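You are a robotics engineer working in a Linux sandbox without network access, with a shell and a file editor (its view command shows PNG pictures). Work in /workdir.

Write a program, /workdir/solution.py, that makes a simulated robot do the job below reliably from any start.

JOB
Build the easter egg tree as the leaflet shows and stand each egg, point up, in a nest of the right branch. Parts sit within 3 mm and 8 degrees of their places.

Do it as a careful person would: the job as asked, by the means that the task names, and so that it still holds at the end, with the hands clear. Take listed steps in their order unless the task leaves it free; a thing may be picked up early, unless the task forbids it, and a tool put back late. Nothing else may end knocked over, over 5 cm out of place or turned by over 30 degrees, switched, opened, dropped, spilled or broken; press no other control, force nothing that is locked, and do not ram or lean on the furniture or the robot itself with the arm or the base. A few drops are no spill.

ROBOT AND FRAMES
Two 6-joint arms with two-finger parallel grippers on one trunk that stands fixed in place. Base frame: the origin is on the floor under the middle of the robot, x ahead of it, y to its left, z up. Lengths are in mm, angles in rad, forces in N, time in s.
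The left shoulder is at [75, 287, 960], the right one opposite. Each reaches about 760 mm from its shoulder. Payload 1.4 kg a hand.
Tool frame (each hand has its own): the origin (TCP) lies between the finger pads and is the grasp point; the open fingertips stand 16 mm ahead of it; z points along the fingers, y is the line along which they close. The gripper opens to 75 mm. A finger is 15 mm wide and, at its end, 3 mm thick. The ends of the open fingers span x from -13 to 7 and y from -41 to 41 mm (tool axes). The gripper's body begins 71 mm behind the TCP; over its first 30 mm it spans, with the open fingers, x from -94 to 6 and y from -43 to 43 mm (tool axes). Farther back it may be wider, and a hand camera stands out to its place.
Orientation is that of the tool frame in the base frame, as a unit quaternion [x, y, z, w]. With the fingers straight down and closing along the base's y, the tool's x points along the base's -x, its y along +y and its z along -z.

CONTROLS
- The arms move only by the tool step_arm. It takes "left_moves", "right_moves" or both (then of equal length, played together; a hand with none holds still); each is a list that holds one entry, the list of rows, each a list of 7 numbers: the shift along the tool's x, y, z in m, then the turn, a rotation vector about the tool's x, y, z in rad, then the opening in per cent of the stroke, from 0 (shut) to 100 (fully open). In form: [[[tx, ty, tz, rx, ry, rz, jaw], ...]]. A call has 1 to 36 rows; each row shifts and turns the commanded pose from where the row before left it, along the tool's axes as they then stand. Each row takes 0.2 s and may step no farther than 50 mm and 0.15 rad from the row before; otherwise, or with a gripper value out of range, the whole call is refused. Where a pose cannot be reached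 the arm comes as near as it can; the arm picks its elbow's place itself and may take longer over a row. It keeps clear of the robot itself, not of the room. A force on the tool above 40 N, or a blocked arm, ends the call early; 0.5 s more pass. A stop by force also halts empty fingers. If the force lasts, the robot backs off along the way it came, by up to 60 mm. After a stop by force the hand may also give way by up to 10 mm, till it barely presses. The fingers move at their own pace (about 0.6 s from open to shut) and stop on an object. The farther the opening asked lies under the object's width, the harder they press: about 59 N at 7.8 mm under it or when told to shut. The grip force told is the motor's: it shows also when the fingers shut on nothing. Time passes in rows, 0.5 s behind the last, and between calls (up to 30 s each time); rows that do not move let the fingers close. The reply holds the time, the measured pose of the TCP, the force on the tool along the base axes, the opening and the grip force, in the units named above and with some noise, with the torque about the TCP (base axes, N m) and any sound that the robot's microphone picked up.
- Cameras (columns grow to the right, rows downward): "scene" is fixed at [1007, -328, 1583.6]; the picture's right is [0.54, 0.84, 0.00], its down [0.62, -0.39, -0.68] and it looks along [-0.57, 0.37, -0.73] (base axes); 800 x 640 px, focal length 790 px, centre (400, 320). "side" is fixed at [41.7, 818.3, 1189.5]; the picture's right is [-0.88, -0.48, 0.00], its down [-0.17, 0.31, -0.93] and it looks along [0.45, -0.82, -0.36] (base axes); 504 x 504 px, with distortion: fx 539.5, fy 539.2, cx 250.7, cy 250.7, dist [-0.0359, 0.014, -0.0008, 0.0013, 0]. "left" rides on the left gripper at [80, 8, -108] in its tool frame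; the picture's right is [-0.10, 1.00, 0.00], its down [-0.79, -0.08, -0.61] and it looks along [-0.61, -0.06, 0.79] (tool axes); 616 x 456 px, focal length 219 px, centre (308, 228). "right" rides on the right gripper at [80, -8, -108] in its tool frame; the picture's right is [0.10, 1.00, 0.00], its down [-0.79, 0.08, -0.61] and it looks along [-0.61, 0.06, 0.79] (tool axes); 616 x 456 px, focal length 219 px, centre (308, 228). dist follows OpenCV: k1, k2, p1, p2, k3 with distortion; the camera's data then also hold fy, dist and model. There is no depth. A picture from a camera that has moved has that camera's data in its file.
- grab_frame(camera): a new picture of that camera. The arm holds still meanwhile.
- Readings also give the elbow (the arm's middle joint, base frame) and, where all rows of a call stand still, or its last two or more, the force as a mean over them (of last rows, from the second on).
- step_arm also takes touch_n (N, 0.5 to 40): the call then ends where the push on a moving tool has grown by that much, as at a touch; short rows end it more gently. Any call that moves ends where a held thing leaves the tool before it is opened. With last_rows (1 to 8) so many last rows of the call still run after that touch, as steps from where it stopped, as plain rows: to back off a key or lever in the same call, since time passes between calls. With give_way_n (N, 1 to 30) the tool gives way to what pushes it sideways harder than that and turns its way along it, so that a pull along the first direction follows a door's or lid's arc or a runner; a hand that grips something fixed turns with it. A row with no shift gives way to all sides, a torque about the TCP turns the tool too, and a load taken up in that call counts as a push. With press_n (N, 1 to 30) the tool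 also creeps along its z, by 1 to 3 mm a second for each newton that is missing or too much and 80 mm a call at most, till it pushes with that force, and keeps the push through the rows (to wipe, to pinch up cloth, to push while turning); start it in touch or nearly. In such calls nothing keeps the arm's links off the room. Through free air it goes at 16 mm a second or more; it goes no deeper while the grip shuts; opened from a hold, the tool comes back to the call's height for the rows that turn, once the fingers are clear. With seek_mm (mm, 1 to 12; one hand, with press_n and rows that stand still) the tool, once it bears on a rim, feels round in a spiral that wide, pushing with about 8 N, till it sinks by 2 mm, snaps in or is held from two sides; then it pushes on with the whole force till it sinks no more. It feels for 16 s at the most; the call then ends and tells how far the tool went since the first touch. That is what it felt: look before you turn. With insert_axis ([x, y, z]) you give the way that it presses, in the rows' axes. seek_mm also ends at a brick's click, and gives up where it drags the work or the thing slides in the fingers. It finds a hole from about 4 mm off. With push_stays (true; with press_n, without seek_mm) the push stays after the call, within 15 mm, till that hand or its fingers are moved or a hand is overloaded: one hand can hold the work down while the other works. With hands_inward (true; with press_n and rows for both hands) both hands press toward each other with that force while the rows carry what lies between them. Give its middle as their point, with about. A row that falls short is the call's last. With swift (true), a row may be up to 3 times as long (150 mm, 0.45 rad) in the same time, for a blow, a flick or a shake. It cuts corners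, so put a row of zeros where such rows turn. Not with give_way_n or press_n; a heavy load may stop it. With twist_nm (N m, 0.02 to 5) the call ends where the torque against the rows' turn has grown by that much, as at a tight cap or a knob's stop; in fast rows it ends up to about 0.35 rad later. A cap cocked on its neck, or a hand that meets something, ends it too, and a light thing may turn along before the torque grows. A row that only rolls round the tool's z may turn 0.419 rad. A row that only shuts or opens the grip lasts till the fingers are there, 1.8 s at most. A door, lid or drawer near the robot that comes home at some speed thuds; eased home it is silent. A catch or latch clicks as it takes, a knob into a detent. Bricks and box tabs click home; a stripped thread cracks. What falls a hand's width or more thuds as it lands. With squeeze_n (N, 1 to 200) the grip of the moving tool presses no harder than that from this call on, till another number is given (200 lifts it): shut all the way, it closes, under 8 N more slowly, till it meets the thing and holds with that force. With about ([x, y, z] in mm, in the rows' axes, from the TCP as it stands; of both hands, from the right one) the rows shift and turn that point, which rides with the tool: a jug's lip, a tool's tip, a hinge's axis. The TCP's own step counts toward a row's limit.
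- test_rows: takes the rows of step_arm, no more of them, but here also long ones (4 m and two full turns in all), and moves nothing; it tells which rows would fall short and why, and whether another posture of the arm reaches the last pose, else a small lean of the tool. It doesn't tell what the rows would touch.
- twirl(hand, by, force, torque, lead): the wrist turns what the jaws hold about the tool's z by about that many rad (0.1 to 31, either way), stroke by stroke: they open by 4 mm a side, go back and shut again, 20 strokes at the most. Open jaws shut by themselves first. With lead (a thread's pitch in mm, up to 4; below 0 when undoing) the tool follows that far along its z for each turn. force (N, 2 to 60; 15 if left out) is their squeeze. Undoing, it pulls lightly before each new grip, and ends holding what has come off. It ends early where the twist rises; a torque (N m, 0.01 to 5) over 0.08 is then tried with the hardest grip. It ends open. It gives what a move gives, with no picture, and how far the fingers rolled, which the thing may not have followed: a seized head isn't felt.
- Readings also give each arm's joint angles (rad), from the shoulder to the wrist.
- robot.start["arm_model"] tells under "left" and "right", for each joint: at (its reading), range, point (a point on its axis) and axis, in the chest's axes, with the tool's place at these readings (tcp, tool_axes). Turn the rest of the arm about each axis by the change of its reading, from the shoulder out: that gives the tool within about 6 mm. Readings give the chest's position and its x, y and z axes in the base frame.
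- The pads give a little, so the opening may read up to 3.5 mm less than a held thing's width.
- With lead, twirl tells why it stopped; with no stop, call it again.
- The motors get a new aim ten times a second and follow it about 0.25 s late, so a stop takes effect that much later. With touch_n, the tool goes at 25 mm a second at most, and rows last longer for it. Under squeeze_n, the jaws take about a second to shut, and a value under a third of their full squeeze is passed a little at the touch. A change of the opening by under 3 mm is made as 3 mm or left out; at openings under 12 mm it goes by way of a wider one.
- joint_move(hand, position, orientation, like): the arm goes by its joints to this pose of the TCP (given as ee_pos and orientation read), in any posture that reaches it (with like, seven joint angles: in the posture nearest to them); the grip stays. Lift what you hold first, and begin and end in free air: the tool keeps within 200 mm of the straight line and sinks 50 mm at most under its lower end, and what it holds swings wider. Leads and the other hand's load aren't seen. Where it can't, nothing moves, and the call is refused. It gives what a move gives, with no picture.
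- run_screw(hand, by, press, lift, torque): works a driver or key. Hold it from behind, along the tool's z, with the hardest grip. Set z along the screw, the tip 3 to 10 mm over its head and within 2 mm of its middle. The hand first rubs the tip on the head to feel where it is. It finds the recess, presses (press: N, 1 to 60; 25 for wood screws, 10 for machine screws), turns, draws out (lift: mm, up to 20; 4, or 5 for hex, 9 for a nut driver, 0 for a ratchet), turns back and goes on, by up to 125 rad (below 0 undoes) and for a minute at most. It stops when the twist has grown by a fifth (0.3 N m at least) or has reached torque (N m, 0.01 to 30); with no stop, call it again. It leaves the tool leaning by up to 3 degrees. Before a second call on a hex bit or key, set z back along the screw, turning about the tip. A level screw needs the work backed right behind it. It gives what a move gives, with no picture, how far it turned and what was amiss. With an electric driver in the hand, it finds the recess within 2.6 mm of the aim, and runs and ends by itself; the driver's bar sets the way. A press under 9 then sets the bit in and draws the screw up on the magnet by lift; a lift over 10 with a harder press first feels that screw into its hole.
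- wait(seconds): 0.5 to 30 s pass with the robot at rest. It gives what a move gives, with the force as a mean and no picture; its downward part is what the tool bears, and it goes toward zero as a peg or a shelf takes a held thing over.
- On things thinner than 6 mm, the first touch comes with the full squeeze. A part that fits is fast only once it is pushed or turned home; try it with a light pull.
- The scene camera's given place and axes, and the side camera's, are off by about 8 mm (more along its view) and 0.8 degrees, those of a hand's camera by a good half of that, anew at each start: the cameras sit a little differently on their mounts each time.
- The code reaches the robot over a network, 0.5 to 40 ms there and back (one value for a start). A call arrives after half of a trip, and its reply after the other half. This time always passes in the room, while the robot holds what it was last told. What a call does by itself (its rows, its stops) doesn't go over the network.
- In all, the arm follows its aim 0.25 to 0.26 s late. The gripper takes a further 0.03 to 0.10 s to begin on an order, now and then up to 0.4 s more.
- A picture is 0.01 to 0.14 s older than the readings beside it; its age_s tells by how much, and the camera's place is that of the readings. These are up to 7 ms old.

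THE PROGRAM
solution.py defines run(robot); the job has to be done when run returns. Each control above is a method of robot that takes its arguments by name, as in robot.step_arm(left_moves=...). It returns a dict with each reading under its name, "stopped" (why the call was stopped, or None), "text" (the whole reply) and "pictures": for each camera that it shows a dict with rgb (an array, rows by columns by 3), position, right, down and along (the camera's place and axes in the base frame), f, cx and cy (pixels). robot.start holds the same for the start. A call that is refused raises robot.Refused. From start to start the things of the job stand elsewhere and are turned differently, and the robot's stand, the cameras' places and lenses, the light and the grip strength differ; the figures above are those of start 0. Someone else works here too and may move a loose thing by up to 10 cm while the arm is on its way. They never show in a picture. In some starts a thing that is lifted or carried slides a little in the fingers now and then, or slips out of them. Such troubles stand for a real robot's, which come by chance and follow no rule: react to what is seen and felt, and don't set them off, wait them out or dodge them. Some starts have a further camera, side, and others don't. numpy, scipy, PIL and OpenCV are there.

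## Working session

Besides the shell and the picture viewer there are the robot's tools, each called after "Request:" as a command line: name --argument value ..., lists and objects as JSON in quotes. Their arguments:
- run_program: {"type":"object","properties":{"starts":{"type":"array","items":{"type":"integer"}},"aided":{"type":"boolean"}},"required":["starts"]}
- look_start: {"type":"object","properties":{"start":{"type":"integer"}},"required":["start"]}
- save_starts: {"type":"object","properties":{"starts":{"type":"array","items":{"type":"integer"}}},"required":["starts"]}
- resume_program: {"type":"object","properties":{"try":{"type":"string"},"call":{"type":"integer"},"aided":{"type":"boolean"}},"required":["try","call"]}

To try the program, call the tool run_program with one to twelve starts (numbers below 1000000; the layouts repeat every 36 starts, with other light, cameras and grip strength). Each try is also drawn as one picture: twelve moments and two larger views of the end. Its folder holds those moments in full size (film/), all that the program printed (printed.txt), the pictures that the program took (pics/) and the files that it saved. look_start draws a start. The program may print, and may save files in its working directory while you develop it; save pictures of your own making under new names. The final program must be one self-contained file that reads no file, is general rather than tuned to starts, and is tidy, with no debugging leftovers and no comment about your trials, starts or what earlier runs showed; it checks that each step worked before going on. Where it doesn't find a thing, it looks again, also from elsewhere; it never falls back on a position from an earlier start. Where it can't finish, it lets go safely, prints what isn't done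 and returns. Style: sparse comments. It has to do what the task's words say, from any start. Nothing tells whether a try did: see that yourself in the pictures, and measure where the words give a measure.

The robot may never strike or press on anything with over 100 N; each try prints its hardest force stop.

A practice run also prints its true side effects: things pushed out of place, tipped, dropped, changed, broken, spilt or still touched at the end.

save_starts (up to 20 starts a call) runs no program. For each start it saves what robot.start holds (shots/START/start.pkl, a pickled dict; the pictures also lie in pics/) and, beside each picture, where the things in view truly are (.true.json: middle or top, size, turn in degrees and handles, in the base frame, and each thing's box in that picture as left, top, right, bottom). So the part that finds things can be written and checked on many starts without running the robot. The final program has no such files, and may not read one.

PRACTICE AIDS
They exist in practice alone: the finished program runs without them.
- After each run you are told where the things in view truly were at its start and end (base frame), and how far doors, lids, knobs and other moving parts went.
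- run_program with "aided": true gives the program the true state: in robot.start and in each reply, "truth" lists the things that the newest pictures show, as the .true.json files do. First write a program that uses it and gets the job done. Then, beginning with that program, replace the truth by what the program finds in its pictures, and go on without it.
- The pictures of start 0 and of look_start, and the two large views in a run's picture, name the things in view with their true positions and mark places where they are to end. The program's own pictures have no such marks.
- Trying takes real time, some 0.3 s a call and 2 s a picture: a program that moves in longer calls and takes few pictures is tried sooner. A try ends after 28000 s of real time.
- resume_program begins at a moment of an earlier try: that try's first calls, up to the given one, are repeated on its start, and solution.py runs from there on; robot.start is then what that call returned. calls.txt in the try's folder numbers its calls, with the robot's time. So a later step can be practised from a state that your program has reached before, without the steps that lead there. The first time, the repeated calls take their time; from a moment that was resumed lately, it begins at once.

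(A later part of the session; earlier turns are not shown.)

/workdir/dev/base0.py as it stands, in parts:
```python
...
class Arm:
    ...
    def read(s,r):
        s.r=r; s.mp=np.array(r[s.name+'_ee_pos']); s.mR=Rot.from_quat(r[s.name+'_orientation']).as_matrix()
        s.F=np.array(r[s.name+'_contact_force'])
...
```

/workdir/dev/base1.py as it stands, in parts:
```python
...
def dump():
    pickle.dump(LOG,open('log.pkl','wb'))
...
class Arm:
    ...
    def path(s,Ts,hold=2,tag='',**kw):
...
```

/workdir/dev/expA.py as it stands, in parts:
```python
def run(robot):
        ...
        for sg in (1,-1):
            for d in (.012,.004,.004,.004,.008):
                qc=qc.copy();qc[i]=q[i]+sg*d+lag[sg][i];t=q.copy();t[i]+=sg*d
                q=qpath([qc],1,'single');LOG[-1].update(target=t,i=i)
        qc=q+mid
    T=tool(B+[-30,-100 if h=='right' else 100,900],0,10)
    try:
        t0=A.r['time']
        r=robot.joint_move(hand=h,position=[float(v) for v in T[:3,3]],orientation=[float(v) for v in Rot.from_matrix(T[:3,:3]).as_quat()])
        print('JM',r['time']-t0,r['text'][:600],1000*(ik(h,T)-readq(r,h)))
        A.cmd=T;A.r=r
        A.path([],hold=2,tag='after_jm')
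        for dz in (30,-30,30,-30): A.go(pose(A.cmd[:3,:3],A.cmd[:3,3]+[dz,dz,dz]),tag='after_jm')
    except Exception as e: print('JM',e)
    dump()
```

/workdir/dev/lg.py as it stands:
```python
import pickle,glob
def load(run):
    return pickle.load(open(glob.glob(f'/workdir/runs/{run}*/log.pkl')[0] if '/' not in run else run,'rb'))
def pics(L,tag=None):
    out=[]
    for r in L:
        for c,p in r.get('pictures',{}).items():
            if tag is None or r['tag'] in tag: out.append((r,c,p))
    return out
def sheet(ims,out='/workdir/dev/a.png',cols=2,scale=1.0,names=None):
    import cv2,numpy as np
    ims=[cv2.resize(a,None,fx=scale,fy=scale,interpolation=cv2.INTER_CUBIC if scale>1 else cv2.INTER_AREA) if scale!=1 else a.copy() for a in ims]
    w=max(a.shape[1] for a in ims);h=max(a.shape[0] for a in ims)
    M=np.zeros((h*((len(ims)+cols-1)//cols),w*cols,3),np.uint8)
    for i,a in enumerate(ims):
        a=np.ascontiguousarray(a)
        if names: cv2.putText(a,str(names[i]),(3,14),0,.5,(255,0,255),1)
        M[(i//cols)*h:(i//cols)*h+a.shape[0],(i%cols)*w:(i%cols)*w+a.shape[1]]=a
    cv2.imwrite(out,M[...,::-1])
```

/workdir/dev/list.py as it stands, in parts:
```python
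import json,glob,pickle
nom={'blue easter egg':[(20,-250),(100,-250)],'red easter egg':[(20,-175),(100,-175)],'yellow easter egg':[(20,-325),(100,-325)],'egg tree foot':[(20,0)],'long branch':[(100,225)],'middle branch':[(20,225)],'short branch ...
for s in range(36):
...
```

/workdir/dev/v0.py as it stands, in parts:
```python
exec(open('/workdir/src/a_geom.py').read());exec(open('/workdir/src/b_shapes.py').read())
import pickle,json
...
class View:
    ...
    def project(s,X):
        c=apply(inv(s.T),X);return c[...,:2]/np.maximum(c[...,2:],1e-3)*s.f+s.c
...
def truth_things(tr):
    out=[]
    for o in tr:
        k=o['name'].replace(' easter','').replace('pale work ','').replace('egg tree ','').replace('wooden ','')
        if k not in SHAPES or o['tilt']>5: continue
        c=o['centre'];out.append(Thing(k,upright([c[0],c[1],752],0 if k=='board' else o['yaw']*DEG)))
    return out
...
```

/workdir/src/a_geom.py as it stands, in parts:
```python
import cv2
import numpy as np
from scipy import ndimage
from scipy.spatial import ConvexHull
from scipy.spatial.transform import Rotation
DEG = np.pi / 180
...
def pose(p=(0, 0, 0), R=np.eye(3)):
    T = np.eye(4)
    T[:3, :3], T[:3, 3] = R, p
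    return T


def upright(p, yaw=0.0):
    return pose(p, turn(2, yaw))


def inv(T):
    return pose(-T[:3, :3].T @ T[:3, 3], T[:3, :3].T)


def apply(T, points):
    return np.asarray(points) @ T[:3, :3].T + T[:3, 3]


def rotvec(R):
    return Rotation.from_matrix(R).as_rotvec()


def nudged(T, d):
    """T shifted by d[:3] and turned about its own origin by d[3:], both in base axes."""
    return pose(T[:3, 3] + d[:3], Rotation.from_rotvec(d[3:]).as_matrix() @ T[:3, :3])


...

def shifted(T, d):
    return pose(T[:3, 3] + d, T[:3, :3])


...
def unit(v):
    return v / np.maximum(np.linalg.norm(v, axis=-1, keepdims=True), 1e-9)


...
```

View /workdir/dev/a.png

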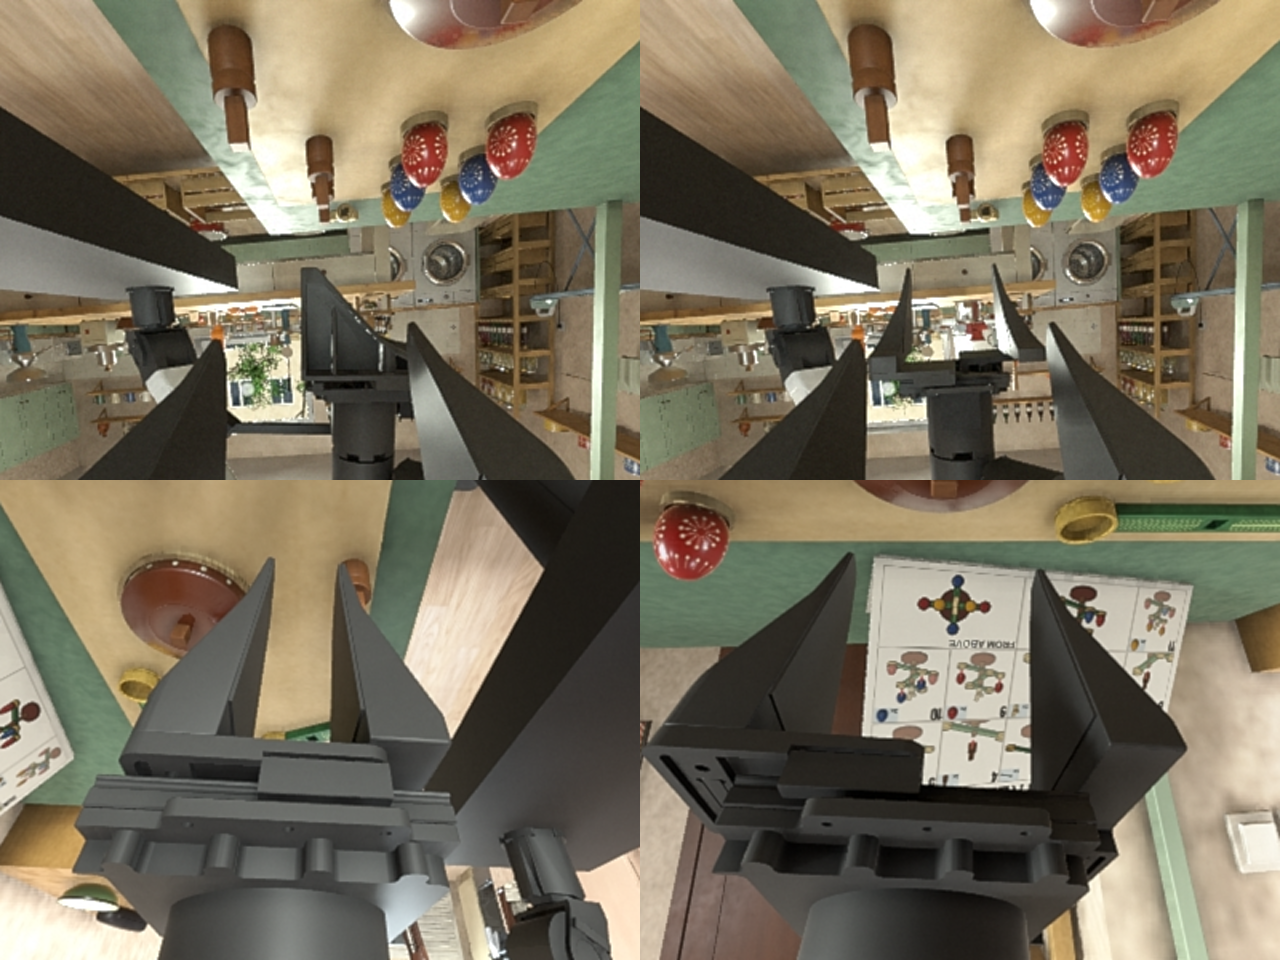

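```bash
cd /workdir/dev; cat > t6.py <<'EOF'
exec(open('v0.py').read())
C=pickle.load(open('cams.pkl','rb'));ims=[];names=[]
for st,h,tag,T,ql,mount,Tr,q,p,w,tr in C:
    if tag not in('lying','birdside','birdback','r1','r2') : continue
    b=[o for o in tr if 'bird' in o['name']]
    if not b: continue
    v=View(p);v.T=T if ql>.4 else v.T;c=np.array(b[0]['centre']);u=v.project(c);d=np.linalg.norm(c-v.T[:3,3])
    r=int(48*219/d)
    if d>260 or (u<r*.7).any() or u[0]>616-r*.7 or u[1]>330: continue
    a=cv2.getRectSubPix(p['rgb'],(2*r,2*r),tuple(map(float,u)));ims.append(cv2.resize(a[::-1,::-1],(320,320),interpolation=cv2.INTER_CUBIC));names.append(f'{st} {tag} {ql:.2f}')
sheet(ims[:12],cols=4,names=names);print(len(ims))
EOF
python t6.py
```

```text
25
```

View /workdir/dev/a.png

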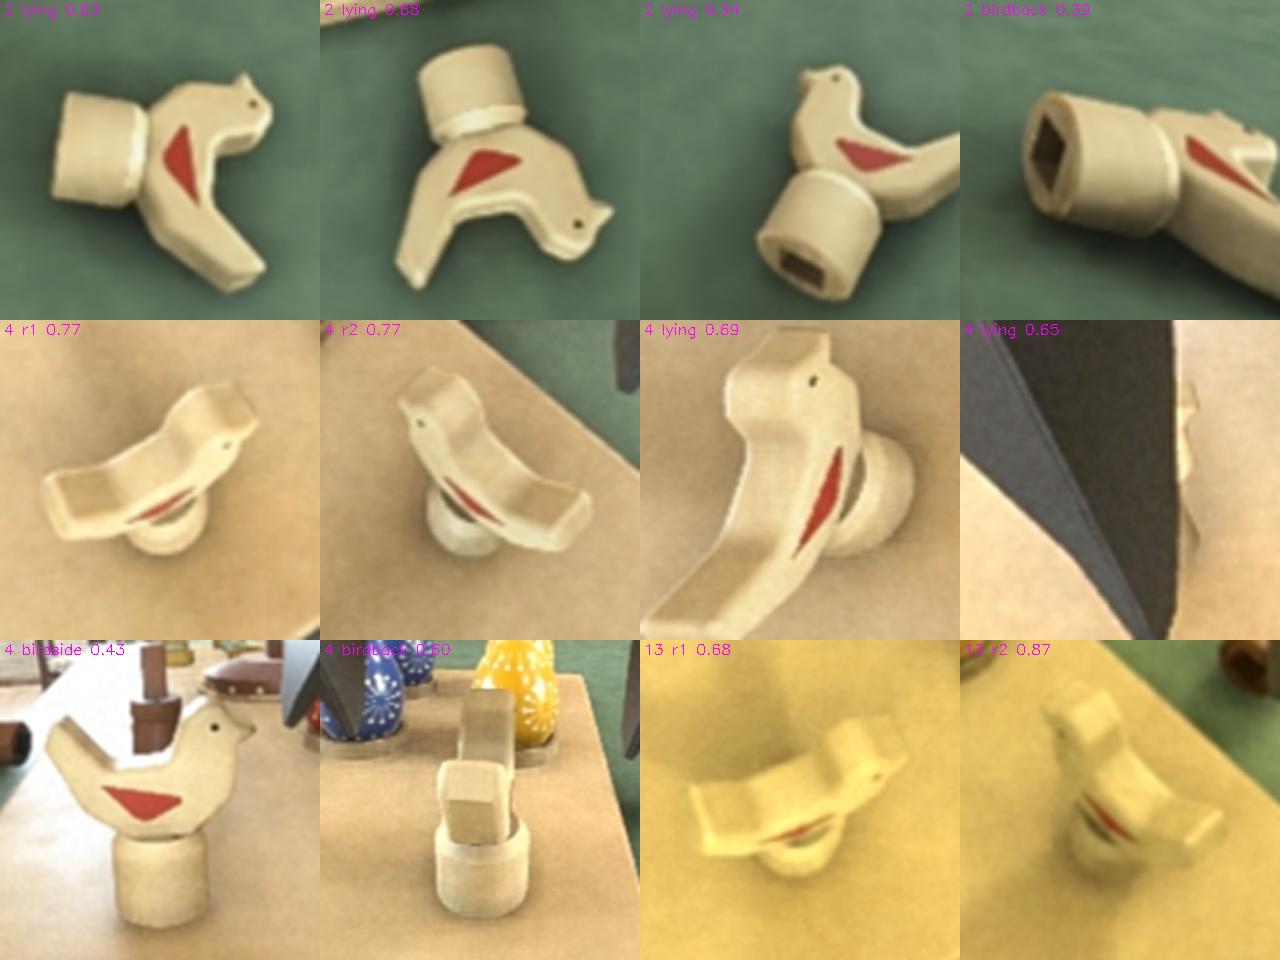

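```bash
cd /workdir/dev; cat > t6.py <<'EOF'
exec(open('v0.py').read())
C=pickle.load(open('cams.pkl','rb'));ims=[]
for st,h,tag,T,ql,mount,Tr,q,p,w,tr in C:
    if tag!='birdside' or st==2: continue
    b=[o for o in tr if 'bird' in o['name']][0];c=np.array(b['centre']);print(st,ql,c)
    v=View(p);v.T=T
    a,z=np.meshgrid(np.arange(-35,35,.1),np.arange(65,-5,-.1))
    u=v.project(np.stack([c[0]+a,c[1]-7+0*a,752+z],-1)).astype(np.float32)
    im=cv2.remap(p['rgb'],u[...,0],u[...,1],cv2.INTER_CUBIC)
    for k in range(50,700,100): im[k,::4]=(0,0,255);im[::4,k]=(0,0,255)
    ims.append(im)
sheet(ims[:2],cols=2)
EOF
python t6.py
```

```text
4 0.42867639042454914 [ 440. -260.  782.]
27 0.5260928115389014 [ 290. -160.  782.]
```

View /workdir/dev/a.png

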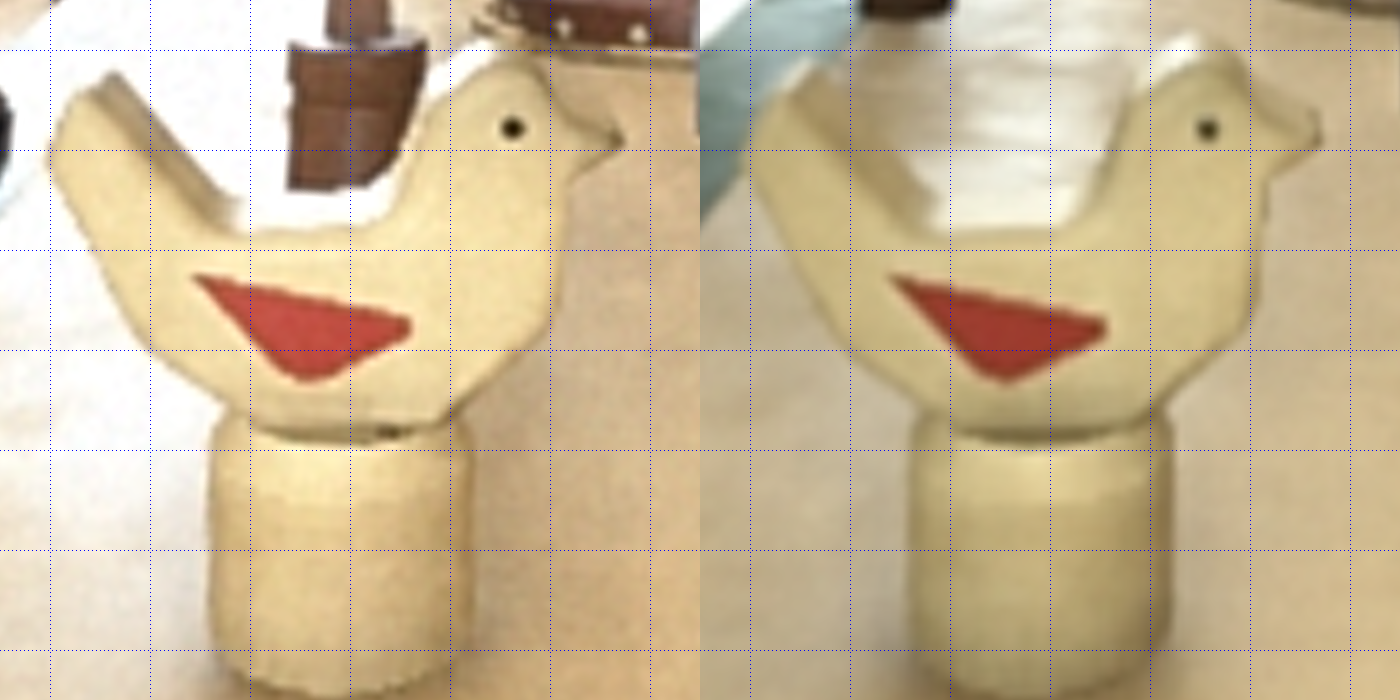

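```bash
cd /workdir; cat > src/b_shapes.py <<'EOF'


# ---------------------------------------------------------------- shapes (mm)

class Solid:
    """A convex piece of one stuff. Only its edges within the heights `span` are looked for in pictures."""

    def __init__(self, points, stuff, span=(-np.inf, np.inf)):
        points = np.asarray(points, float)
        hull = ConvexHull(points)
        self.planes, face = np.unique(hull.equations.round(4), axis=0, return_inverse=True)
        i, k = np.nonzero((hull.neighbors > np.arange(len(face))[:, None]) & (face[hull.neighbors] != face[:, None]))
        self.ends = points[np.c_[hull.simplices[i, (k + 1) % 3], hull.simplices[i, (k + 2) % 3]]]
        self.faces = np.c_[face[i], face[hull.neighbors[i, k]]]
        self.sharp = self.planes[self.faces, :3].prod(1).sum(1) < 0.5
        self.triangles, self.normals = points[hull.simplices], hull.equations[:, :3]
        self.points, self.stuff, self.span = points[hull.vertices], STUFFS.index(stuff), span
        self.centre = (points.min(0) + points.max(0)) / 2
        self.radius = np.linalg.norm(points - self.centre, axis=1).max()

    def distance(self, points):
        return (points @ self.planes[:, :3].T + self.planes[:, 3]).max(1)


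def box(x, y, z):
    return [(a, b, c) for a in x for b in y for c in z]


def lathe(profile, x=0.0, n=28):
    a = np.arange(n) * 2 * np.pi / n
    return np.concatenate([np.c_[x + r * np.cos(a), r * np.sin(a), np.full(n, z)] for r, z in profile])


def slab(outline, half):
    return [(x, y, z) for x, z in outline for y in (-half, half)]


def peg(z0, z1):
    return Solid(box((-D['peg'], D['peg']), (-D['peg'], D['peg']), (z0, z1)), 'trunk')


def branch_shape(reach):
    return [Solid(box((21 - reach, reach - 21), (-D['bar'], D['bar']), (0, D['bartop'])), 'branch')] + [
        Solid(lathe([(D['nest0'], 0), (D['nest'], D['nesttop'])], x), 'nest') for x in (-reach, reach)]


def egg_shape(stuff):
    a = np.linspace(0.2, np.pi - 0.2, 13)
    profile = zip(D['egg'] * np.sin(a) * (1 + D['eggk'] * np.cos(a) + D['eggm'] * np.cos(a) ** 2), D['eggc'] - D['eggh'] * np.cos(a))
    return [Solid(lathe(profile, n=20), stuff, (10, 99))]


def bird_shape():
    tail = [(-25.3, 56), (-29.5, 49.5), (-20.3, 31.5), (-11.8, 41.5)]
    belly = [(-20.3, 31.5), (-10.8, 24.5), (0, 22.2), (9.7, 23.2), (20.2, 32.5), (4.2, 42.8), (-11.8, 41.5)]
    head = [(20.2, 32.5), (21.9, 46.5), (21.2, 54), (16.2, 59.2), (8.7, 54), (4.2, 42.8)]
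    beak = [(21.9, 46.5), (27.2, 51), (21.2, 54)]
    wing = [(-15.3, 37.8), (7.5, 32.6), (-3.8, 26.2)]
    return ([Solid(lathe([(D['base'], 0), (D['base'], D['basetop']), (D['base'] - 2, D['basetop'] + 2.5)]), 'bird'), Solid(slab(np.add(wing, (D['wx'], D['wz'])), D['body'] + 0.2), 'red')]
            + [Solid(slab(np.add(outline, (D['bx'], D['bz'])), D['body']), 'bird') for outline in (tail, belly, head, beak)])


def gripper_shape(opening):
    levels = [(D['fz'], D['fx0'], D['fi'], D['ft0']), (-12, D['fx1'], D['fi1'], D['ft1']), (-38, D['fx2'], 0, D['ft2']), (-71, -94, 0, 25)]
    solids = [Solid(box((-94, 6), (-46, 46), (-101, -68)), 'grip', (0, 0)),
              Solid(lathe([(33, -101), (33, -200)], -44, 8), 'grip', (0, 0)),
              Solid(box((-20, 92), (-20, 20), (-140, -103)), 'grip', (0, 0))]
    for side in (-1, 1):
        rings = [box((back, D['ff']), side * (opening / 2 + np.array([inner, outer])), (z,)) for z, back, inner, outer in levels]
        solids += [Solid(a + b, 'grip', (-30, 20)) for a, b in zip(rings, rings[1:])]
    return solids


# Log colour of each stuff beside that of the board (red over green, green over blue, brightness), and its spread.
COLOURS = {
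    'table': ((-0.30, -0.11, -0.36), (0.04, 0.05, 0.3)),
    'board': ((0, 0, 0), (0.03, 0.045, 0.25)),
    'trunk': ((0.24, 0.12, -0.81), (0.06, 0.10, 0.3)),
    'foot': ((0.26, -0.07, -0.7), (0.12, 0.11, 0.3)),
    'branch': ((-0.42, 0.10, -0.5), (0.11, 0.08, 0.35)),
    'nest': ((0.07, 0.37, -0.49), (0.05, 0.10, 0.3)),
    'red': ((0.65, -0.12, -0.6), (0.22, 0.12, 0.3)),
    'blue': ((-0.29, -0.61, -0.5), (0.11, 0.15, 0.3)),
    'yellow': ((0.10, 0.7, -0.3), (0.06, 0.3, 0.3)),
    'bird': ((-0.04, -0.02, 0.03), (0.03, 0.06, 0.25)),
    'grip': ((-0.14, -0.28, -1.1), (0.06, 0.10, 0.5)),
}
STUFFS = list(COLOURS)
D = dict(peg=6., bar=12., bartop=12., nest=23., nest0=23., nesttop=17., egg=20.9, eggk=.12, eggm=0., eggc=27.5, eggh=27.5, base=13.5, basetop=21.,
         body=7., wx=0., wz=0., bx=0., bz=0., fz=16., fx0=-8., fi=0., fi1=0., ft0=3., fx1=-32., ft1=7., fx2=-58., ft2=14., ff=6.5,
         bw=150., bl=370., bt=12., fr=60., fw=14., fr2=28., ftop=26., fpeg=42., tr=13.5, ttop=34., tpeg=62., rl=110., rm=85., rs=57.)
def shapes():
    return {
    'board': [Solid(box((-D['bw'], D['bw']), (-D['bl'], D['bl']), (-D['bt'], 0)), 'board')],
    'foot': [Solid(lathe([(D['fr'], 0), (D['fr'], D['fw']), (D['fr2'], D['ftop'])], n=48), 'foot', (10, 99)), peg(D['ftop'], D['fpeg'])],
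    'trunk piece': [Solid(lathe([(D['tr'], 0), (D['tr'], D['ttop'])]), 'trunk'), peg(D['ttop'], D['tpeg'])],
    'bird': bird_shape(),
    'long branch': branch_shape(D['rl']), 'middle branch': branch_shape(D['rm']), 'short branch': branch_shape(D['rs']),
    **{stuff + ' egg': egg_shape(stuff) for stuff in ('red', 'blue', 'yellow')},
    }
SHAPES = shapes()


class Body:
    """A pose on a parent (None: the room), with its covariance in the body's own axes."""

    def __init__(self, T, spread=(1, 1, 1, 1, 1, 1), parent=None):
        self.put(T, spread, parent)

    @property
    def T(self):
        return self.parent.T @ self.local if self.parent else self.local

    def put(self, T, spread, parent=None):
        self.parent, self.local, self.cov = parent, inv(parent.T) @ T if parent else T, np.zeros((6, 6))
        self.loosen(spread)

    def loosen(self, spread):
        """Add doubt: mm along and degrees about the base axes."""
        R = np.kron(np.eye(2), self.T[:3, :3])
        self.cov = self.cov + R.T @ np.diag((np.array(spread) * np.repeat([1, DEG], 3)) ** 2) @ R

    def chain(self):
        return [self] + (self.parent.chain() if self.parent else [])


class Thing(Body):
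    def __init__(self, kind, T, spread, parent=None):
        super().__init__(T, spread, parent)
        self.kind, self.solids = kind, SHAPES.get(kind)


def cast(things, eye, rays):
    """Where rays from the eye first meet the things: depth, index of the thing, stuff and surface normal."""
    n = len(rays)
    depth, owner, stuff, normal = np.full(n, 1e4), np.full(n, -1), np.zeros(n, int), np.zeros((n, 3))
    for index, thing in enumerate(things):
        T = thing.T
        origin, local = apply(inv(T), eye), rays @ T[:3, :3]
        for solid in thing.solids:
            to = solid.centre - origin
            near = np.flatnonzero(to @ to - np.maximum(local @ to, 0) ** 2 < solid.radius ** 2)
            if not len(near):
                continue
            slope = local[near] @ solid.planes[:, :3].T
            t = -(solid.planes[:, :3] @ origin + solid.planes[:, 3]) / np.where(slope == 0, 1e-12, slope)
            enter = np.where(slope < 0, t, -np.inf)
            first = enter.max(1)
            hit = (first < np.where(slope < 0, np.inf, t).min(1)) & (first > 20) & (first < depth[near])
            k = near[hit]
            depth[k], owner[k], stuff[k] = first[hit], index, solid.stuff
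            normal[k] = solid.planes[enter[hit].argmax(1), :3] @ T[:3, :3].T
    return depth, owner, stuff, normal
EOF
cat > src/c_vision.py <<'EOF'


# ---------------------------------------------------------------- seeing

def mode(samples, start, width):
    for _ in range(6):
        weight = np.exp(-0.5 * (((samples - start) / width) ** 2).sum(1))
        start = (weight @ samples + 2 * start) / (weight.sum() + 2)
    return start


class View:
    """A picture from a hand camera, whose pose is the body `eye`."""

    def __init__(self, picture, eye):
        self.eye, self.f = eye, picture['f']
        self.centre = np.array([picture['cx'], picture['cy']]) - 0.5
        self.rgb = cv2.GaussianBlur(np.asarray(picture['rgb'], np.float32), (0, 0), 0.6)
        self.size = np.array(self.rgb.shape[1::-1])
        r, g, b = np.log(self.rgb + 8).transpose(2, 0, 1)
        self.tone = np.stack([r - g, g - b, (r + g + b) / 3], -1)

    def project(self, points):
        c = apply(inv(self.eye.T), points)
        return c[..., :2] / np.maximum(c[..., 2:], 1e-3) * self.f + self.centre

    def inside(self, u, border=0):
        return ((u >= border) & (u <= self.size - 1 - border)).all(-1)

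    def cast(self, things, u):
        T = self.eye.T
        return cast(things, T[:3, 3], unit(np.c_[(u - self.centre) / self.f, np.ones(len(u))]) @ T[:3, :3].T)

    def grid(self, step):
        return np.mgrid[:self.size[1]:step, :self.size[0]:step][::-1].transpose(1, 2, 0)

    def at(self, image, u):
        u = np.rint(np.clip(u, 0, self.size - 1)).astype(int)
        return image[u[..., 1], u[..., 0]]

    def balance(self, things, board=None):
        """Rate each pixel as each stuff, with the board and the table setting the colours. Returns the board's."""
        u = self.grid(8).reshape(-1, 2)
        tones, on_board = self.at(self.tone, u), self.cast(things, u)[2] == STUFFS.index('board')
        width, step = np.array([0.05, 0.07, 0.4]), np.array(COLOURS['table'][0])
        if board is None:
            fits = [np.exp(-0.5 * (((tones[:, None] - tones[on_board][::5] - d) / width) ** 2).sum(2)) for d in (0, step)]
            board = tones[on_board][::5][(fits[0][on_board].sum(0) * fits[1].sum(0)).argmax()]
        board = mode(tones[on_board], board, width)
        table = mode(tones[~on_board], board + step, width)
        light = table - step if np.mean(self.at(self.rgb, u)[on_board, 0] > 250) > 0.3 else board
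        self.odds = np.empty((len(STUFFS),) + self.tone.shape[:2], np.float32)
        for i, (tone, spread) in enumerate(COLOURS.values()):
            middle = {'board': board, 'table': table, 'bird': board + tone}.get(STUFFS[i], light + tone)
            off = (self.tone - middle.astype(np.float32)) / np.float32(spread)
            self.odds[i] = (1 + np.einsum('ijk,ijk->ij', off, off) / 8) ** -5.5 / np.prod(spread) / 16
        return board

    def outline(self, things, wanted):
        """Points on the visible edges of the wanted things, their normals in the picture and the stuff on either side."""
        eye, parts = self.eye.T[:3, 3], []
        for thing in wanted:
            T = thing.T
            origin = apply(inv(T), eye)
            for solid in thing.solids:
                front = (solid.planes[:, :3] @ origin + solid.planes[:, 3] > 0)[solid.faces]
                ends = solid.ends[(front[:, 0] != front[:, 1]) | (front.all(1) & solid.sharp)]
                gap = (6 if thing.kind == 'board' else 3) * max(np.linalg.norm(origin - solid.centre), 100) / self.f
                marks = np.r_[0, np.cumsum(np.linalg.norm(ends[:, 1] - ends[:, 0], axis=1))]
                along = np.arange(gap / 2, marks[-1], gap)
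                k = np.searchsorted(marks, along) - 1
                way = unit(ends[k, 1] - ends[k, 0])
                x = ends[k, 0] + way * (along - marks[k])[:, None]
                rows = np.c_[x, apply(T, x), way @ T[:3, :3].T, np.full(len(x), things.index(thing))]
                parts.append(rows[(x[:, 2] > solid.span[0]) & (x[:, 2] < solid.span[1])])
        rows = np.concatenate(parts)
        rows = rows[self.inside(self.project(rows[:, 3:6]), 4)]
        local, world, way, owner = rows[:, :3], rows[:, 3:6], rows[:, 6:9], rows[:, 9].astype(int)
        u, far = self.project(world), np.linalg.norm(world - eye, axis=1)
        n = unit(self.project(world + 0.1 * way) - u) @ [[0, 1], [-1, 0]]
        depth, met, stuff, normal = (a.reshape(3, len(u), *a.shape[1:])
                                     for a in self.cast(things, np.r_[u, u - 1.2 * n, u + 1.2 * n]))
        hidden = (depth[0] < far - 1) | ((met[1:] != owner) & (depth[1:] < far - 8)).any(0) | (met[1:] != owner).all(0)
        plain = (stuff[1] == stuff[2]) & ((normal[1] * normal[2]).sum(1) > 0.8) & (abs(depth[1] - depth[2]) < 8)
        keep = ~hidden & ~plain
        return SimpleNamespace(local=local[keep], owner=owner[keep], u=u[keep], n=n[keep], sides=stuff[1:, keep])

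    def match(self, things, wanted, reach):
        """The outline, with the best edge within reach (pixels) across each point and how good that edge is."""
        m = self.outline(things, wanted)
        steps = np.arange(-reach - 5, reach + 5.1, 0.5)
        line = (m.u[:, None] + m.n[:, None] * steps[:, None]).astype(np.float32)
        m.goal, m.weight = m.u, np.zeros(len(m.u))
        if not len(line):
            return m
        beside = (m.n @ [[0, 1], [-1, 0]]).astype(np.float32)[:, None]
        rgb = sum(cv2.remap(self.rgb, line + k * beside, None, cv2.INTER_LINEAR, borderMode=cv2.BORDER_REPLICATE)
                  for k in (-1, 0, 1)) / 3
        slope = np.linalg.norm(np.gradient(rgb, axis=1), axis=2) * 2
        pixel = np.rint(np.clip(line, 0, self.size - 1)).astype(int)
        first, second = (self.odds[side[:, None], pixel[..., 1], pixel[..., 0]] for side in m.sides)
        vote = ndimage.uniform_filter1d((first - second) / (first + second + 1), 7, axis=1)
        change = (np.roll(vote, 6, 1) - np.roll(vote, -6, 1)) / 2
        alike = np.isin(m.sides, [STUFFS.index('bird'), STUFFS.index('board')]).all(0) | (m.sides[0] == m.sides[1])
        trust = np.where(alike[:, None], 0.3 * (reach < 5), np.clip(change + 0.2 * (reach < 5), 0, 1))
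        peak = (slope >= np.roll(slope, 1, 1)) & (slope >= np.roll(slope, -1, 1)) & (abs(steps) <= reach) & (slope > 2.5)
        merit = peak * trust * np.minimum(slope / 12, 1)
        j = np.clip((merit * slope ** 0.3 * np.exp(-0.5 * (steps / reach) ** 2)).argmax(1), 1, len(steps) - 2)
        a, b, c = (slope[np.arange(len(j)), j + k] for k in (-1, 0, 1))
        m.goal = m.u + m.n * (steps[j] + np.clip(0.25 * (a - c) / np.minimum(a - 2 * b + c, -1e-6), -1, 1))[:, None]
        m.weight = merit[np.arange(len(j)), j]
        return m


def refine(views, things, free, reaches, wanted=None):
    """Move the free bodies until the things' outlines lie on the edges in the views.

    Returns, for each thing, how many outline points were in sight and which share of them found an edge.
    """
    priors = [(body.local, np.linalg.inv(body.cov)) for body in free]
    for reach in reaches:
        matches = [view.match(things, wanted or things, reach) for view in views]
        for tolerance in np.array([1, 0.7, 0.5, 0.4]) * reach / 4 + 0.3:
            H, g = block_diag(*[P for _, P in priors]), np.concatenate(
                [P @ twist(inv(body.local) @ rest) for body, (rest, P) in zip(free, priors)])
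            poses = np.array([thing.T for thing in things])
            for view, m in zip(views, matches):
                world = np.einsum('nij,nj->ni', poses[m.owner, :3], np.c_[m.local, np.ones(len(m.local))])
                m.miss = ((m.goal - view.project(world)) * m.n).sum(1)
                c = apply(inv(view.eye.T), world)
                push = (np.c_[m.n, -(m.n * c[:, :2]).sum(1) / c[:, 2]] * view.f / c[:, 2:]) @ view.eye.T[:3, :3].T
                J = np.zeros((len(world), 6 * len(free)))
                for i, body in enumerate(free):
                    sign = np.array([body in thing.chain() for thing in things])[m.owner] * 1.0 - (body is view.eye)
                    k, T = np.flatnonzero(sign), body.T
                    along = push[k] @ T[:3, :3] * sign[k, None]
                    J[k, 6 * i:6 * i + 6] = np.c_[along, np.cross(apply(inv(T), world[k]), along)]
                weight = m.weight / (1 + (m.miss / tolerance) ** 2) ** 2 / max(0.7, tolerance) ** 2
                H, g = H + J.T @ (J * weight[:, None]), g + J.T @ (weight * m.miss)
            for body, d in zip(free, np.linalg.solve(H, g).reshape(-1, 6)):
                body.local = body.local @ screw(d)
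    cov = np.linalg.inv(H)
    for i, body in enumerate(free):
        body.cov = cov[6 * i:6 * i + 6, 6 * i:6 * i + 6]
    for view, m in zip(views, matches):
        view.last = m
    owner = np.concatenate([m.owner for m in matches])
    found = np.concatenate([(m.weight > 0.05) & (abs(m.miss) < 1) for m in matches])
    return {thing: ((owner == i).sum(), found[owner == i].sum() / max((owner == i).sum(), 1)) for i, thing in enumerate(things)}
EOF
python - <<'EOF'
import re
s=open('/workdir/src/a_geom.py').read()
s=s.replace("import cv2\n","from types import SimpleNamespace\n\nimport cv2\n").replace("from scipy.spatial import ConvexHull","from scipy.linalg import block_diag\nfrom scipy.spatial import ConvexHull")
a=s.index("def nudged");b=s.index("def shifted")
s=s[:a]+'''def screw(d):
    return pose(d[:3], Rotation.from_rotvec(d[3:]).as_matrix())


def twist(T):
    return np.r_[T[:3, 3], rotvec(T[:3, :3])]


'''+s[b:]
open('/workdir/src/a_geom.py','w').write(s)
EOF
cat > dev/v1.py <<'EOF'
import pickle,json,sys,time
sys.path.insert(0,'/workdir/dev')
for _f in ('a_geom','b_shapes','c_vision'): exec(compile(open(f'/workdir/src/{_f}.py').read(),_f,'exec'))
from lg import *
np.set_printoptions(precision=2,suppress=True,linewidth=200)
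def kind_of(n): return n.replace(' easter','').replace('pale work ','').replace('egg tree ','').replace('wooden ','')
def truth_things(tr,spread=(.4,.4,.02,.02,.02,.4)):
    out=[]
    for o in tr:
        k=kind_of(o['name'])
        if k not in SHAPES or o['tilt']>5: continue
        c=o['centre'];out.append(Thing(k,upright([c[0],c[1],752],0 if k=='board' else (o['yaw']+90*(k=='bird'))*DEG),spread))
    return out
def camT(p): return pose(p['position'],Rotation.from_matrix(np.c_[p['right'],p['down'],p['along']]).as_matrix())
CAM={h:pose([80,8*s,-108],Rotation.from_matrix(np.array([[-.1*s,1,0],[-.79,-.08*s,-.61],[-.61,-.06*s,.79]]).T).as_matrix()) for h,s in (('left',1),('right',-1))}
def overlay(view,things,m=None,scale=3,crop=None,rgb=None):
    m=m or view.last
    a=cv2.resize(np.uint8(view.rgb if rgb is None else rgb),None,fx=scale,fy=scale,interpolation=cv2.INTER_CUBIC)
    u=view.project(np.array([apply(things[o].T,x) for o,x in zip(m.owner,m.local)]).reshape(-1,3))
    ms=getattr(m,'miss',np.zeros(len(u)))
    for p,w,r in zip(u,getattr(m,'weight',np.ones(len(u))),ms):
        cv2.circle(a,tuple(map(int,np.round(((p+.5)*scale-.5)*8))),8 if scale>2 else 5,(255,0,255) if w>0.05 and abs(r)<1 else (0,255,255),-1,cv2.LINE_AA,3)
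    if crop is not None:
        crop=np.maximum(crop,0);a=a[int(crop[1]*scale):int(crop[3]*scale),int(crop[0]*scale):int(crop[2]*scale)]
    return a
EOF
cat > dev/t7.py <<'EOF'
exec(open('/workdir/dev/v1.py').read())
C=pickle.load(open('cams.pkl','rb'));out=[]
last={}
for st,h,tag,T,ql,mount,Tr,q,p,w,tr in C:
    t0=time.time()
    Tp=camT(p);E=last.get((st,h))
    eye=Body(Tp@E if E is not None else T,(8,8,8,1.5,1.5,1.5));v=View(p,eye)
    th=truth_things(tr);g=Thing('grip',eye.T@inv(CAM[h]),(3,3,3,.01,.01,.01),eye);g.solids=gripper_shape(w)
    things=th+[g]
    b=v.balance(things,last.get((st,h,0)));last[(st,h,0)]=b
    s=refine([v],things,[eye],(16,8,4),th);s=refine([v],things,[eye,g],(8,4,2,1.5))
    n=sum(s[t][0] for t in th);f=sum(s[t][0]*s[t][1] for t in th)/n
    if f>.5: last[(st,h)]=inv(Tp)@eye.T
    print(st,h[0],tag,'%.2f %.2f'%(ql,f),n,'d %.1f'%np.linalg.norm(eye.T[:3,3]-T[:3,3]),(inv(eye.T@inv(CAM[h]))@g.T)[:3,3],'%.2f'%s[g][1],'%.1fs'%(time.time()-t0))
    out.append(dict(st=st,h=h,tag=tag,T=eye.T,f=f,Tr=Tr,q=q,p=p,w=w,tr=tr,board=b,g=g.local))
pickle.dump(out,open('cams1.pkl','wb'))
EOF
cd dev; python t7.py > t7.txt; awk 'NR%3==0' t7.txt; wc -l t7.txt
```

```text
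2 l l1 0.59 0.86 866 d 0.7 [ 0.78 -1.82 -3.37] 0.55 0.2s
2 l foot 0.38 0.84 744 d 9.5 [ 0.71 -1.36 -0.92] 0.54 0.2s
2 r start 0.69 0.91 899 d 0.6 [-1.55 -3.87  3.98] 0.47 0.2s
2 r r2 0.65 0.36 518 d 13.7 [-1.57 -3.94  4.03] 0.39 0.1s
2 r foot0 0.45 0.80 801 d 12.6 [ 1.54 -2.17 -0.09] 0.27 0.2s
2 r lying 0.68 0.85 107 d 7.7 [-1.18 -3.57  4.78] 0.32 0.1s
2 r birdback 0.39 0.33 557 d 9.4 [ 1.14 -1.84  2.71] 0.27 0.1s
2 r id 0.51 0.71 802 d 11.9 [-0.41 -3.08  2.99] 0.35 0.2s
4 l survey 0.59 0.86 845 d 0.4 [0.07 0.05 1.18] 0.58 0.1s
4 l l3 0.14 0.82 1090 d 8.7 [0.18 0.05 1.04] 0.57 0.2s
4 l foot90 0.36 0.83 519 d 22.8 [ 0.26 -0.06  0.82] 0.54 0.1s
4 r r1 0.77 0.81 518 d 1.0 [ 1.74  1.3  -4.01] 0.62 0.2s
4 r foot 0.51 0.74 733 d 1.6 [ 1.52  1.44 -4.34] 0.63 0.1s
4 r lying 0.32 0.44 293 d 16.4 [ 1.37  1.25 -3.5 ] 0.60 0.1s
4 r lying 0.65 0.64 165 d 20.4 [ 1.67  1.37 -3.97] 0.65 0.2s
4 r birdback 0.60 0.45 660 d 2.8 [ 1.07  1.17 -2.78] 0.60 0.2s
13 l l1 0.61 0.85 833 d 0.8 [-4.22 -1.75 -2.04] 0.57 0.2s
13 l foot 0.54 0.84 689 d 0.2 [-1.55 -2.41 -4.85] 0.61 0.2s
13 r start 0.62 0.84 888 d 1.1 [-0.31  1.52 -3.68] 0.45 0.2s
13 r r2 0.87 0.84 455 d 0.7 [-0.57  1.63 -3.05] 0.46 0.1s
13 r foot0 0.43 0.79 818 d 10.9 [-0.53  0.64 -0.78] 0.33 0.2s
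13 r lying 0.73 0.75 216 d 3.9 [-0.46  1.59 -3.3 ] 0.49 0.1s
13 r lying 0.63 0.75 359 d 3.4 [-0.53  1.6  -3.15] 0.48 0.1s
27 l start 0.66 0.90 903 d 0.5 [2.02 0.17 2.74] 0.57 0.3s
27 l l2 0.60 0.84 737 d 1.2 [2.37 0.1  0.25] 0.49 0.2s
27 l foot0 0.43 0.80 749 d 9.1 [1.98 0.15 0.86] 0.51 0.2s
27 r survey 0.61 0.86 748 d 1.1 [-0.53  2.71  2.83] 0.52 0.2s
27 r r3 0.68 0.87 805 d 0.9 [-0.24  2.35  1.35] 0.47 0.2s
27 r foot90 0.49 0.27 685 d 27.9 [-1.2   2.87  2.59] 0.58 0.1s
27 r lying 0.73 0.29 334 d 21.9 [-1.26  2.91  3.  ] 0.58 0.1s
27 r lying 0.68 0.23 330 d 32.6 [-1.35  2.88  2.81] 0.60 0.1s
95 t7.txt
```

```bash
cd /workdir/dev; cat > t8.py <<'EOF'
exec(open('/workdir/dev/v1.py').read())
C=pickle.load(open('cams1.pkl','rb'));ims=[]
def setup(c):
    eye=Body(c['T'],(8,8,8,1.5,1.5,1.5));v=View(c['p'],eye)
    th=truth_things(c['tr']);g=Thing('grip',eye.T@c['g'],(3,3,3,.01,.01,.01),eye);g.solids=gripper_shape(c['w'])
    v.balance(th+[g],c['board']);return v,th+[g]
if __name__=='__main__':
  for key in sys.argv[1:]:
    st,h,tag=key.split(',')
    c=[c for c in C if c['st']==int(st) and c['h'][0]==h and c['tag']==tag][0]
    v,things=setup(c);refine([v],things,[v.eye]+[t for t in things if t.kind!='board'],(4,2,1.5))
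    ims.append(overlay(v,things,scale=2.2,crop=(0,0,616,270),rgb=c['p']['rgb']))
  sheet(ims,cols=1)
EOF
python t8.py 2,l,foot 13,r,foot
```

```text
(no output)
```

View /workdir/dev/a.png

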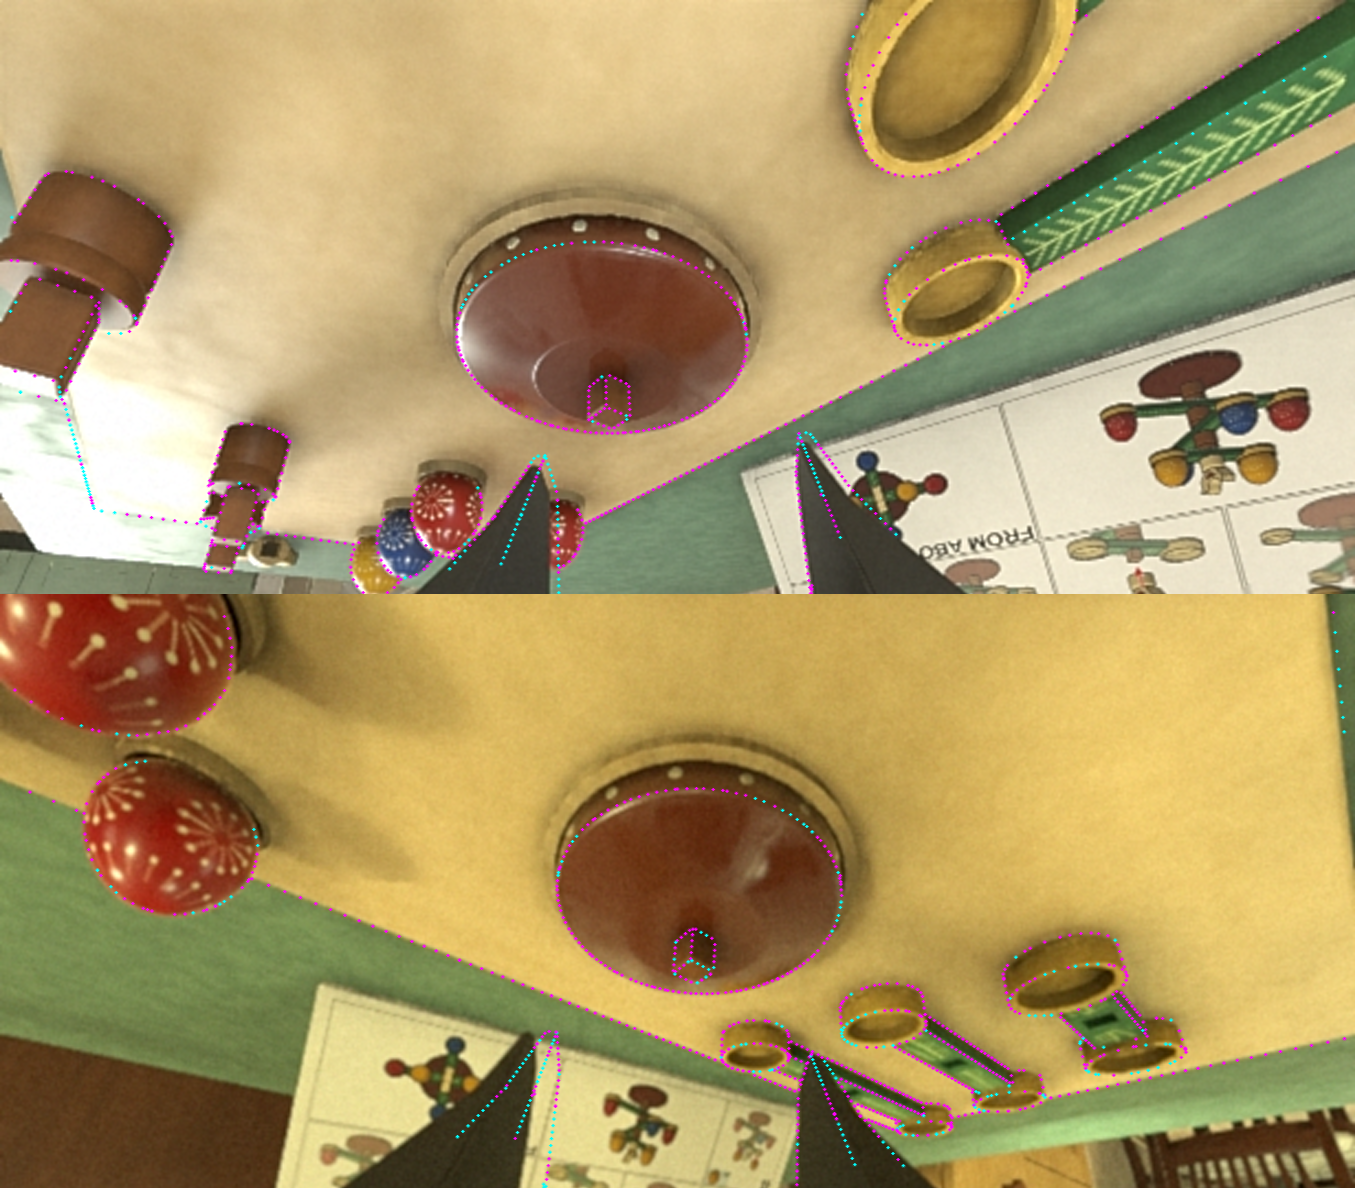

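```bash
cd /workdir/dev; cat > t9.py <<'EOF'
exec(open('/workdir/dev/t8.py').read().split("if __name__")[0])
S={}
for c in C:
    if c['f']<.7: continue
    v,things=setup(c);u=v.grid(2);st=v.cast(things,u.reshape(-1,2))[2].reshape(u.shape[:2])
    for i,n in enumerate(STUFFS):
        k=ndimage.binary_erosion(st==i,iterations=1 if n!='grip' else 4)
        if n=='grip': k&=u[...,1]<270
        if k.sum()<15 or n=='table': continue
        t=v.at(v.tone,u[k])-c['board'];m=np.median(t,0)
        S.setdefault(n,[]).append(np.r_[m,np.median(abs(t-m),0)*1.5,c['board'],np.mean(v.at(v.odds[i],u[k])>1)])
for n,a in S.items():
    a=np.array(a);print(n,len(a),'mean',a[:,:3].mean(0),'between',a[:,:3].std(0),'within',a[:,3:6].mean(0),'slope on cast',[round(np.polyfit(a[:,6+k],a[:,k],1)[0],2) for k in range(3)],'hit %.2f'%a[:,9].mean())
print(np.array([c['board'] for c in C]).mean(0),np.array([c['board'] for c in C]).std(0))
EOF
python t9.py
```

```text
board 71 mean [-0.    0.    0.01] between [0.   0.   0.01] within [0.01 0.03 0.1 ] slope on cast [np.float64(0.0), np.float64(-0.0), np.float64(0.02)] hit 0.98
trunk 58 mean [ 0.24  0.11 -0.82] between [0.03 0.05 0.19] within [0.03 0.07 0.19] slope on cast [np.float64(0.3), np.float64(0.19), np.float64(0.17)] hit 0.93
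foot 64 mean [ 0.25 -0.06 -0.71] between [0.05 0.04 0.11] within [0.13 0.11 0.25] slope on cast [np.float64(-0.64), np.float64(-0.01), np.float64(-0.19)] hit 0.77
branch 53 mean [-0.43  0.11 -0.52] between [0.04 0.05 0.12] within [0.1  0.06 0.35] slope on cast [np.float64(0.58), np.float64(-0.02), np.float64(-0.38)] hit 0.86
nest 54 mean [ 0.07  0.36 -0.49] between [0.01 0.02 0.09] within [0.02 0.06 0.25] slope on cast [np.float64(-0.17), np.float64(0.04), np.float64(-0.25)] hit 0.96
blue 57 mean [-0.27 -0.58 -0.55] between [0.04 0.05 0.13] within [0.11 0.15 0.26] slope on cast [np.float64(0.23), np.float64(0.16), np.float64(0.17)] hit 0.80
yellow 49 mean [ 0.1   0.63 -0.36] between [0.02 0.08 0.15] within [0.04 0.3  0.23] slope on cast [np.float64(0.2), np.float64(0.03), np.float64(0.17)] hit 0.77
grip 71 mean [-0.1  -0.2  -0.94] between [0.02 0.04 0.15] within [0.03 0.04 0.13] slope on cast [np.float64(0.2), np.float64(0.24), np.float64(-0.15)] hit 0.92
red 59 mean [ 0.58 -0.12 -0.64] between [0.11 0.04 0.12] within [0.25 0.1  0.29] slope on cast [np.float64(-0.58), np.float64(0.24), np.float64(0.08)] hit 0.69
bird 28 mean [-0.03 -0.    0.02] between [0.03 0.03 0.15] within [0.02 0.03 0.12] slope on cast [np.float64(0.18), np.float64(0.11), np.float64(0.32)] hit 0.95
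[0.13 0.36 5.07] [0.02 0.12 0.08]
```

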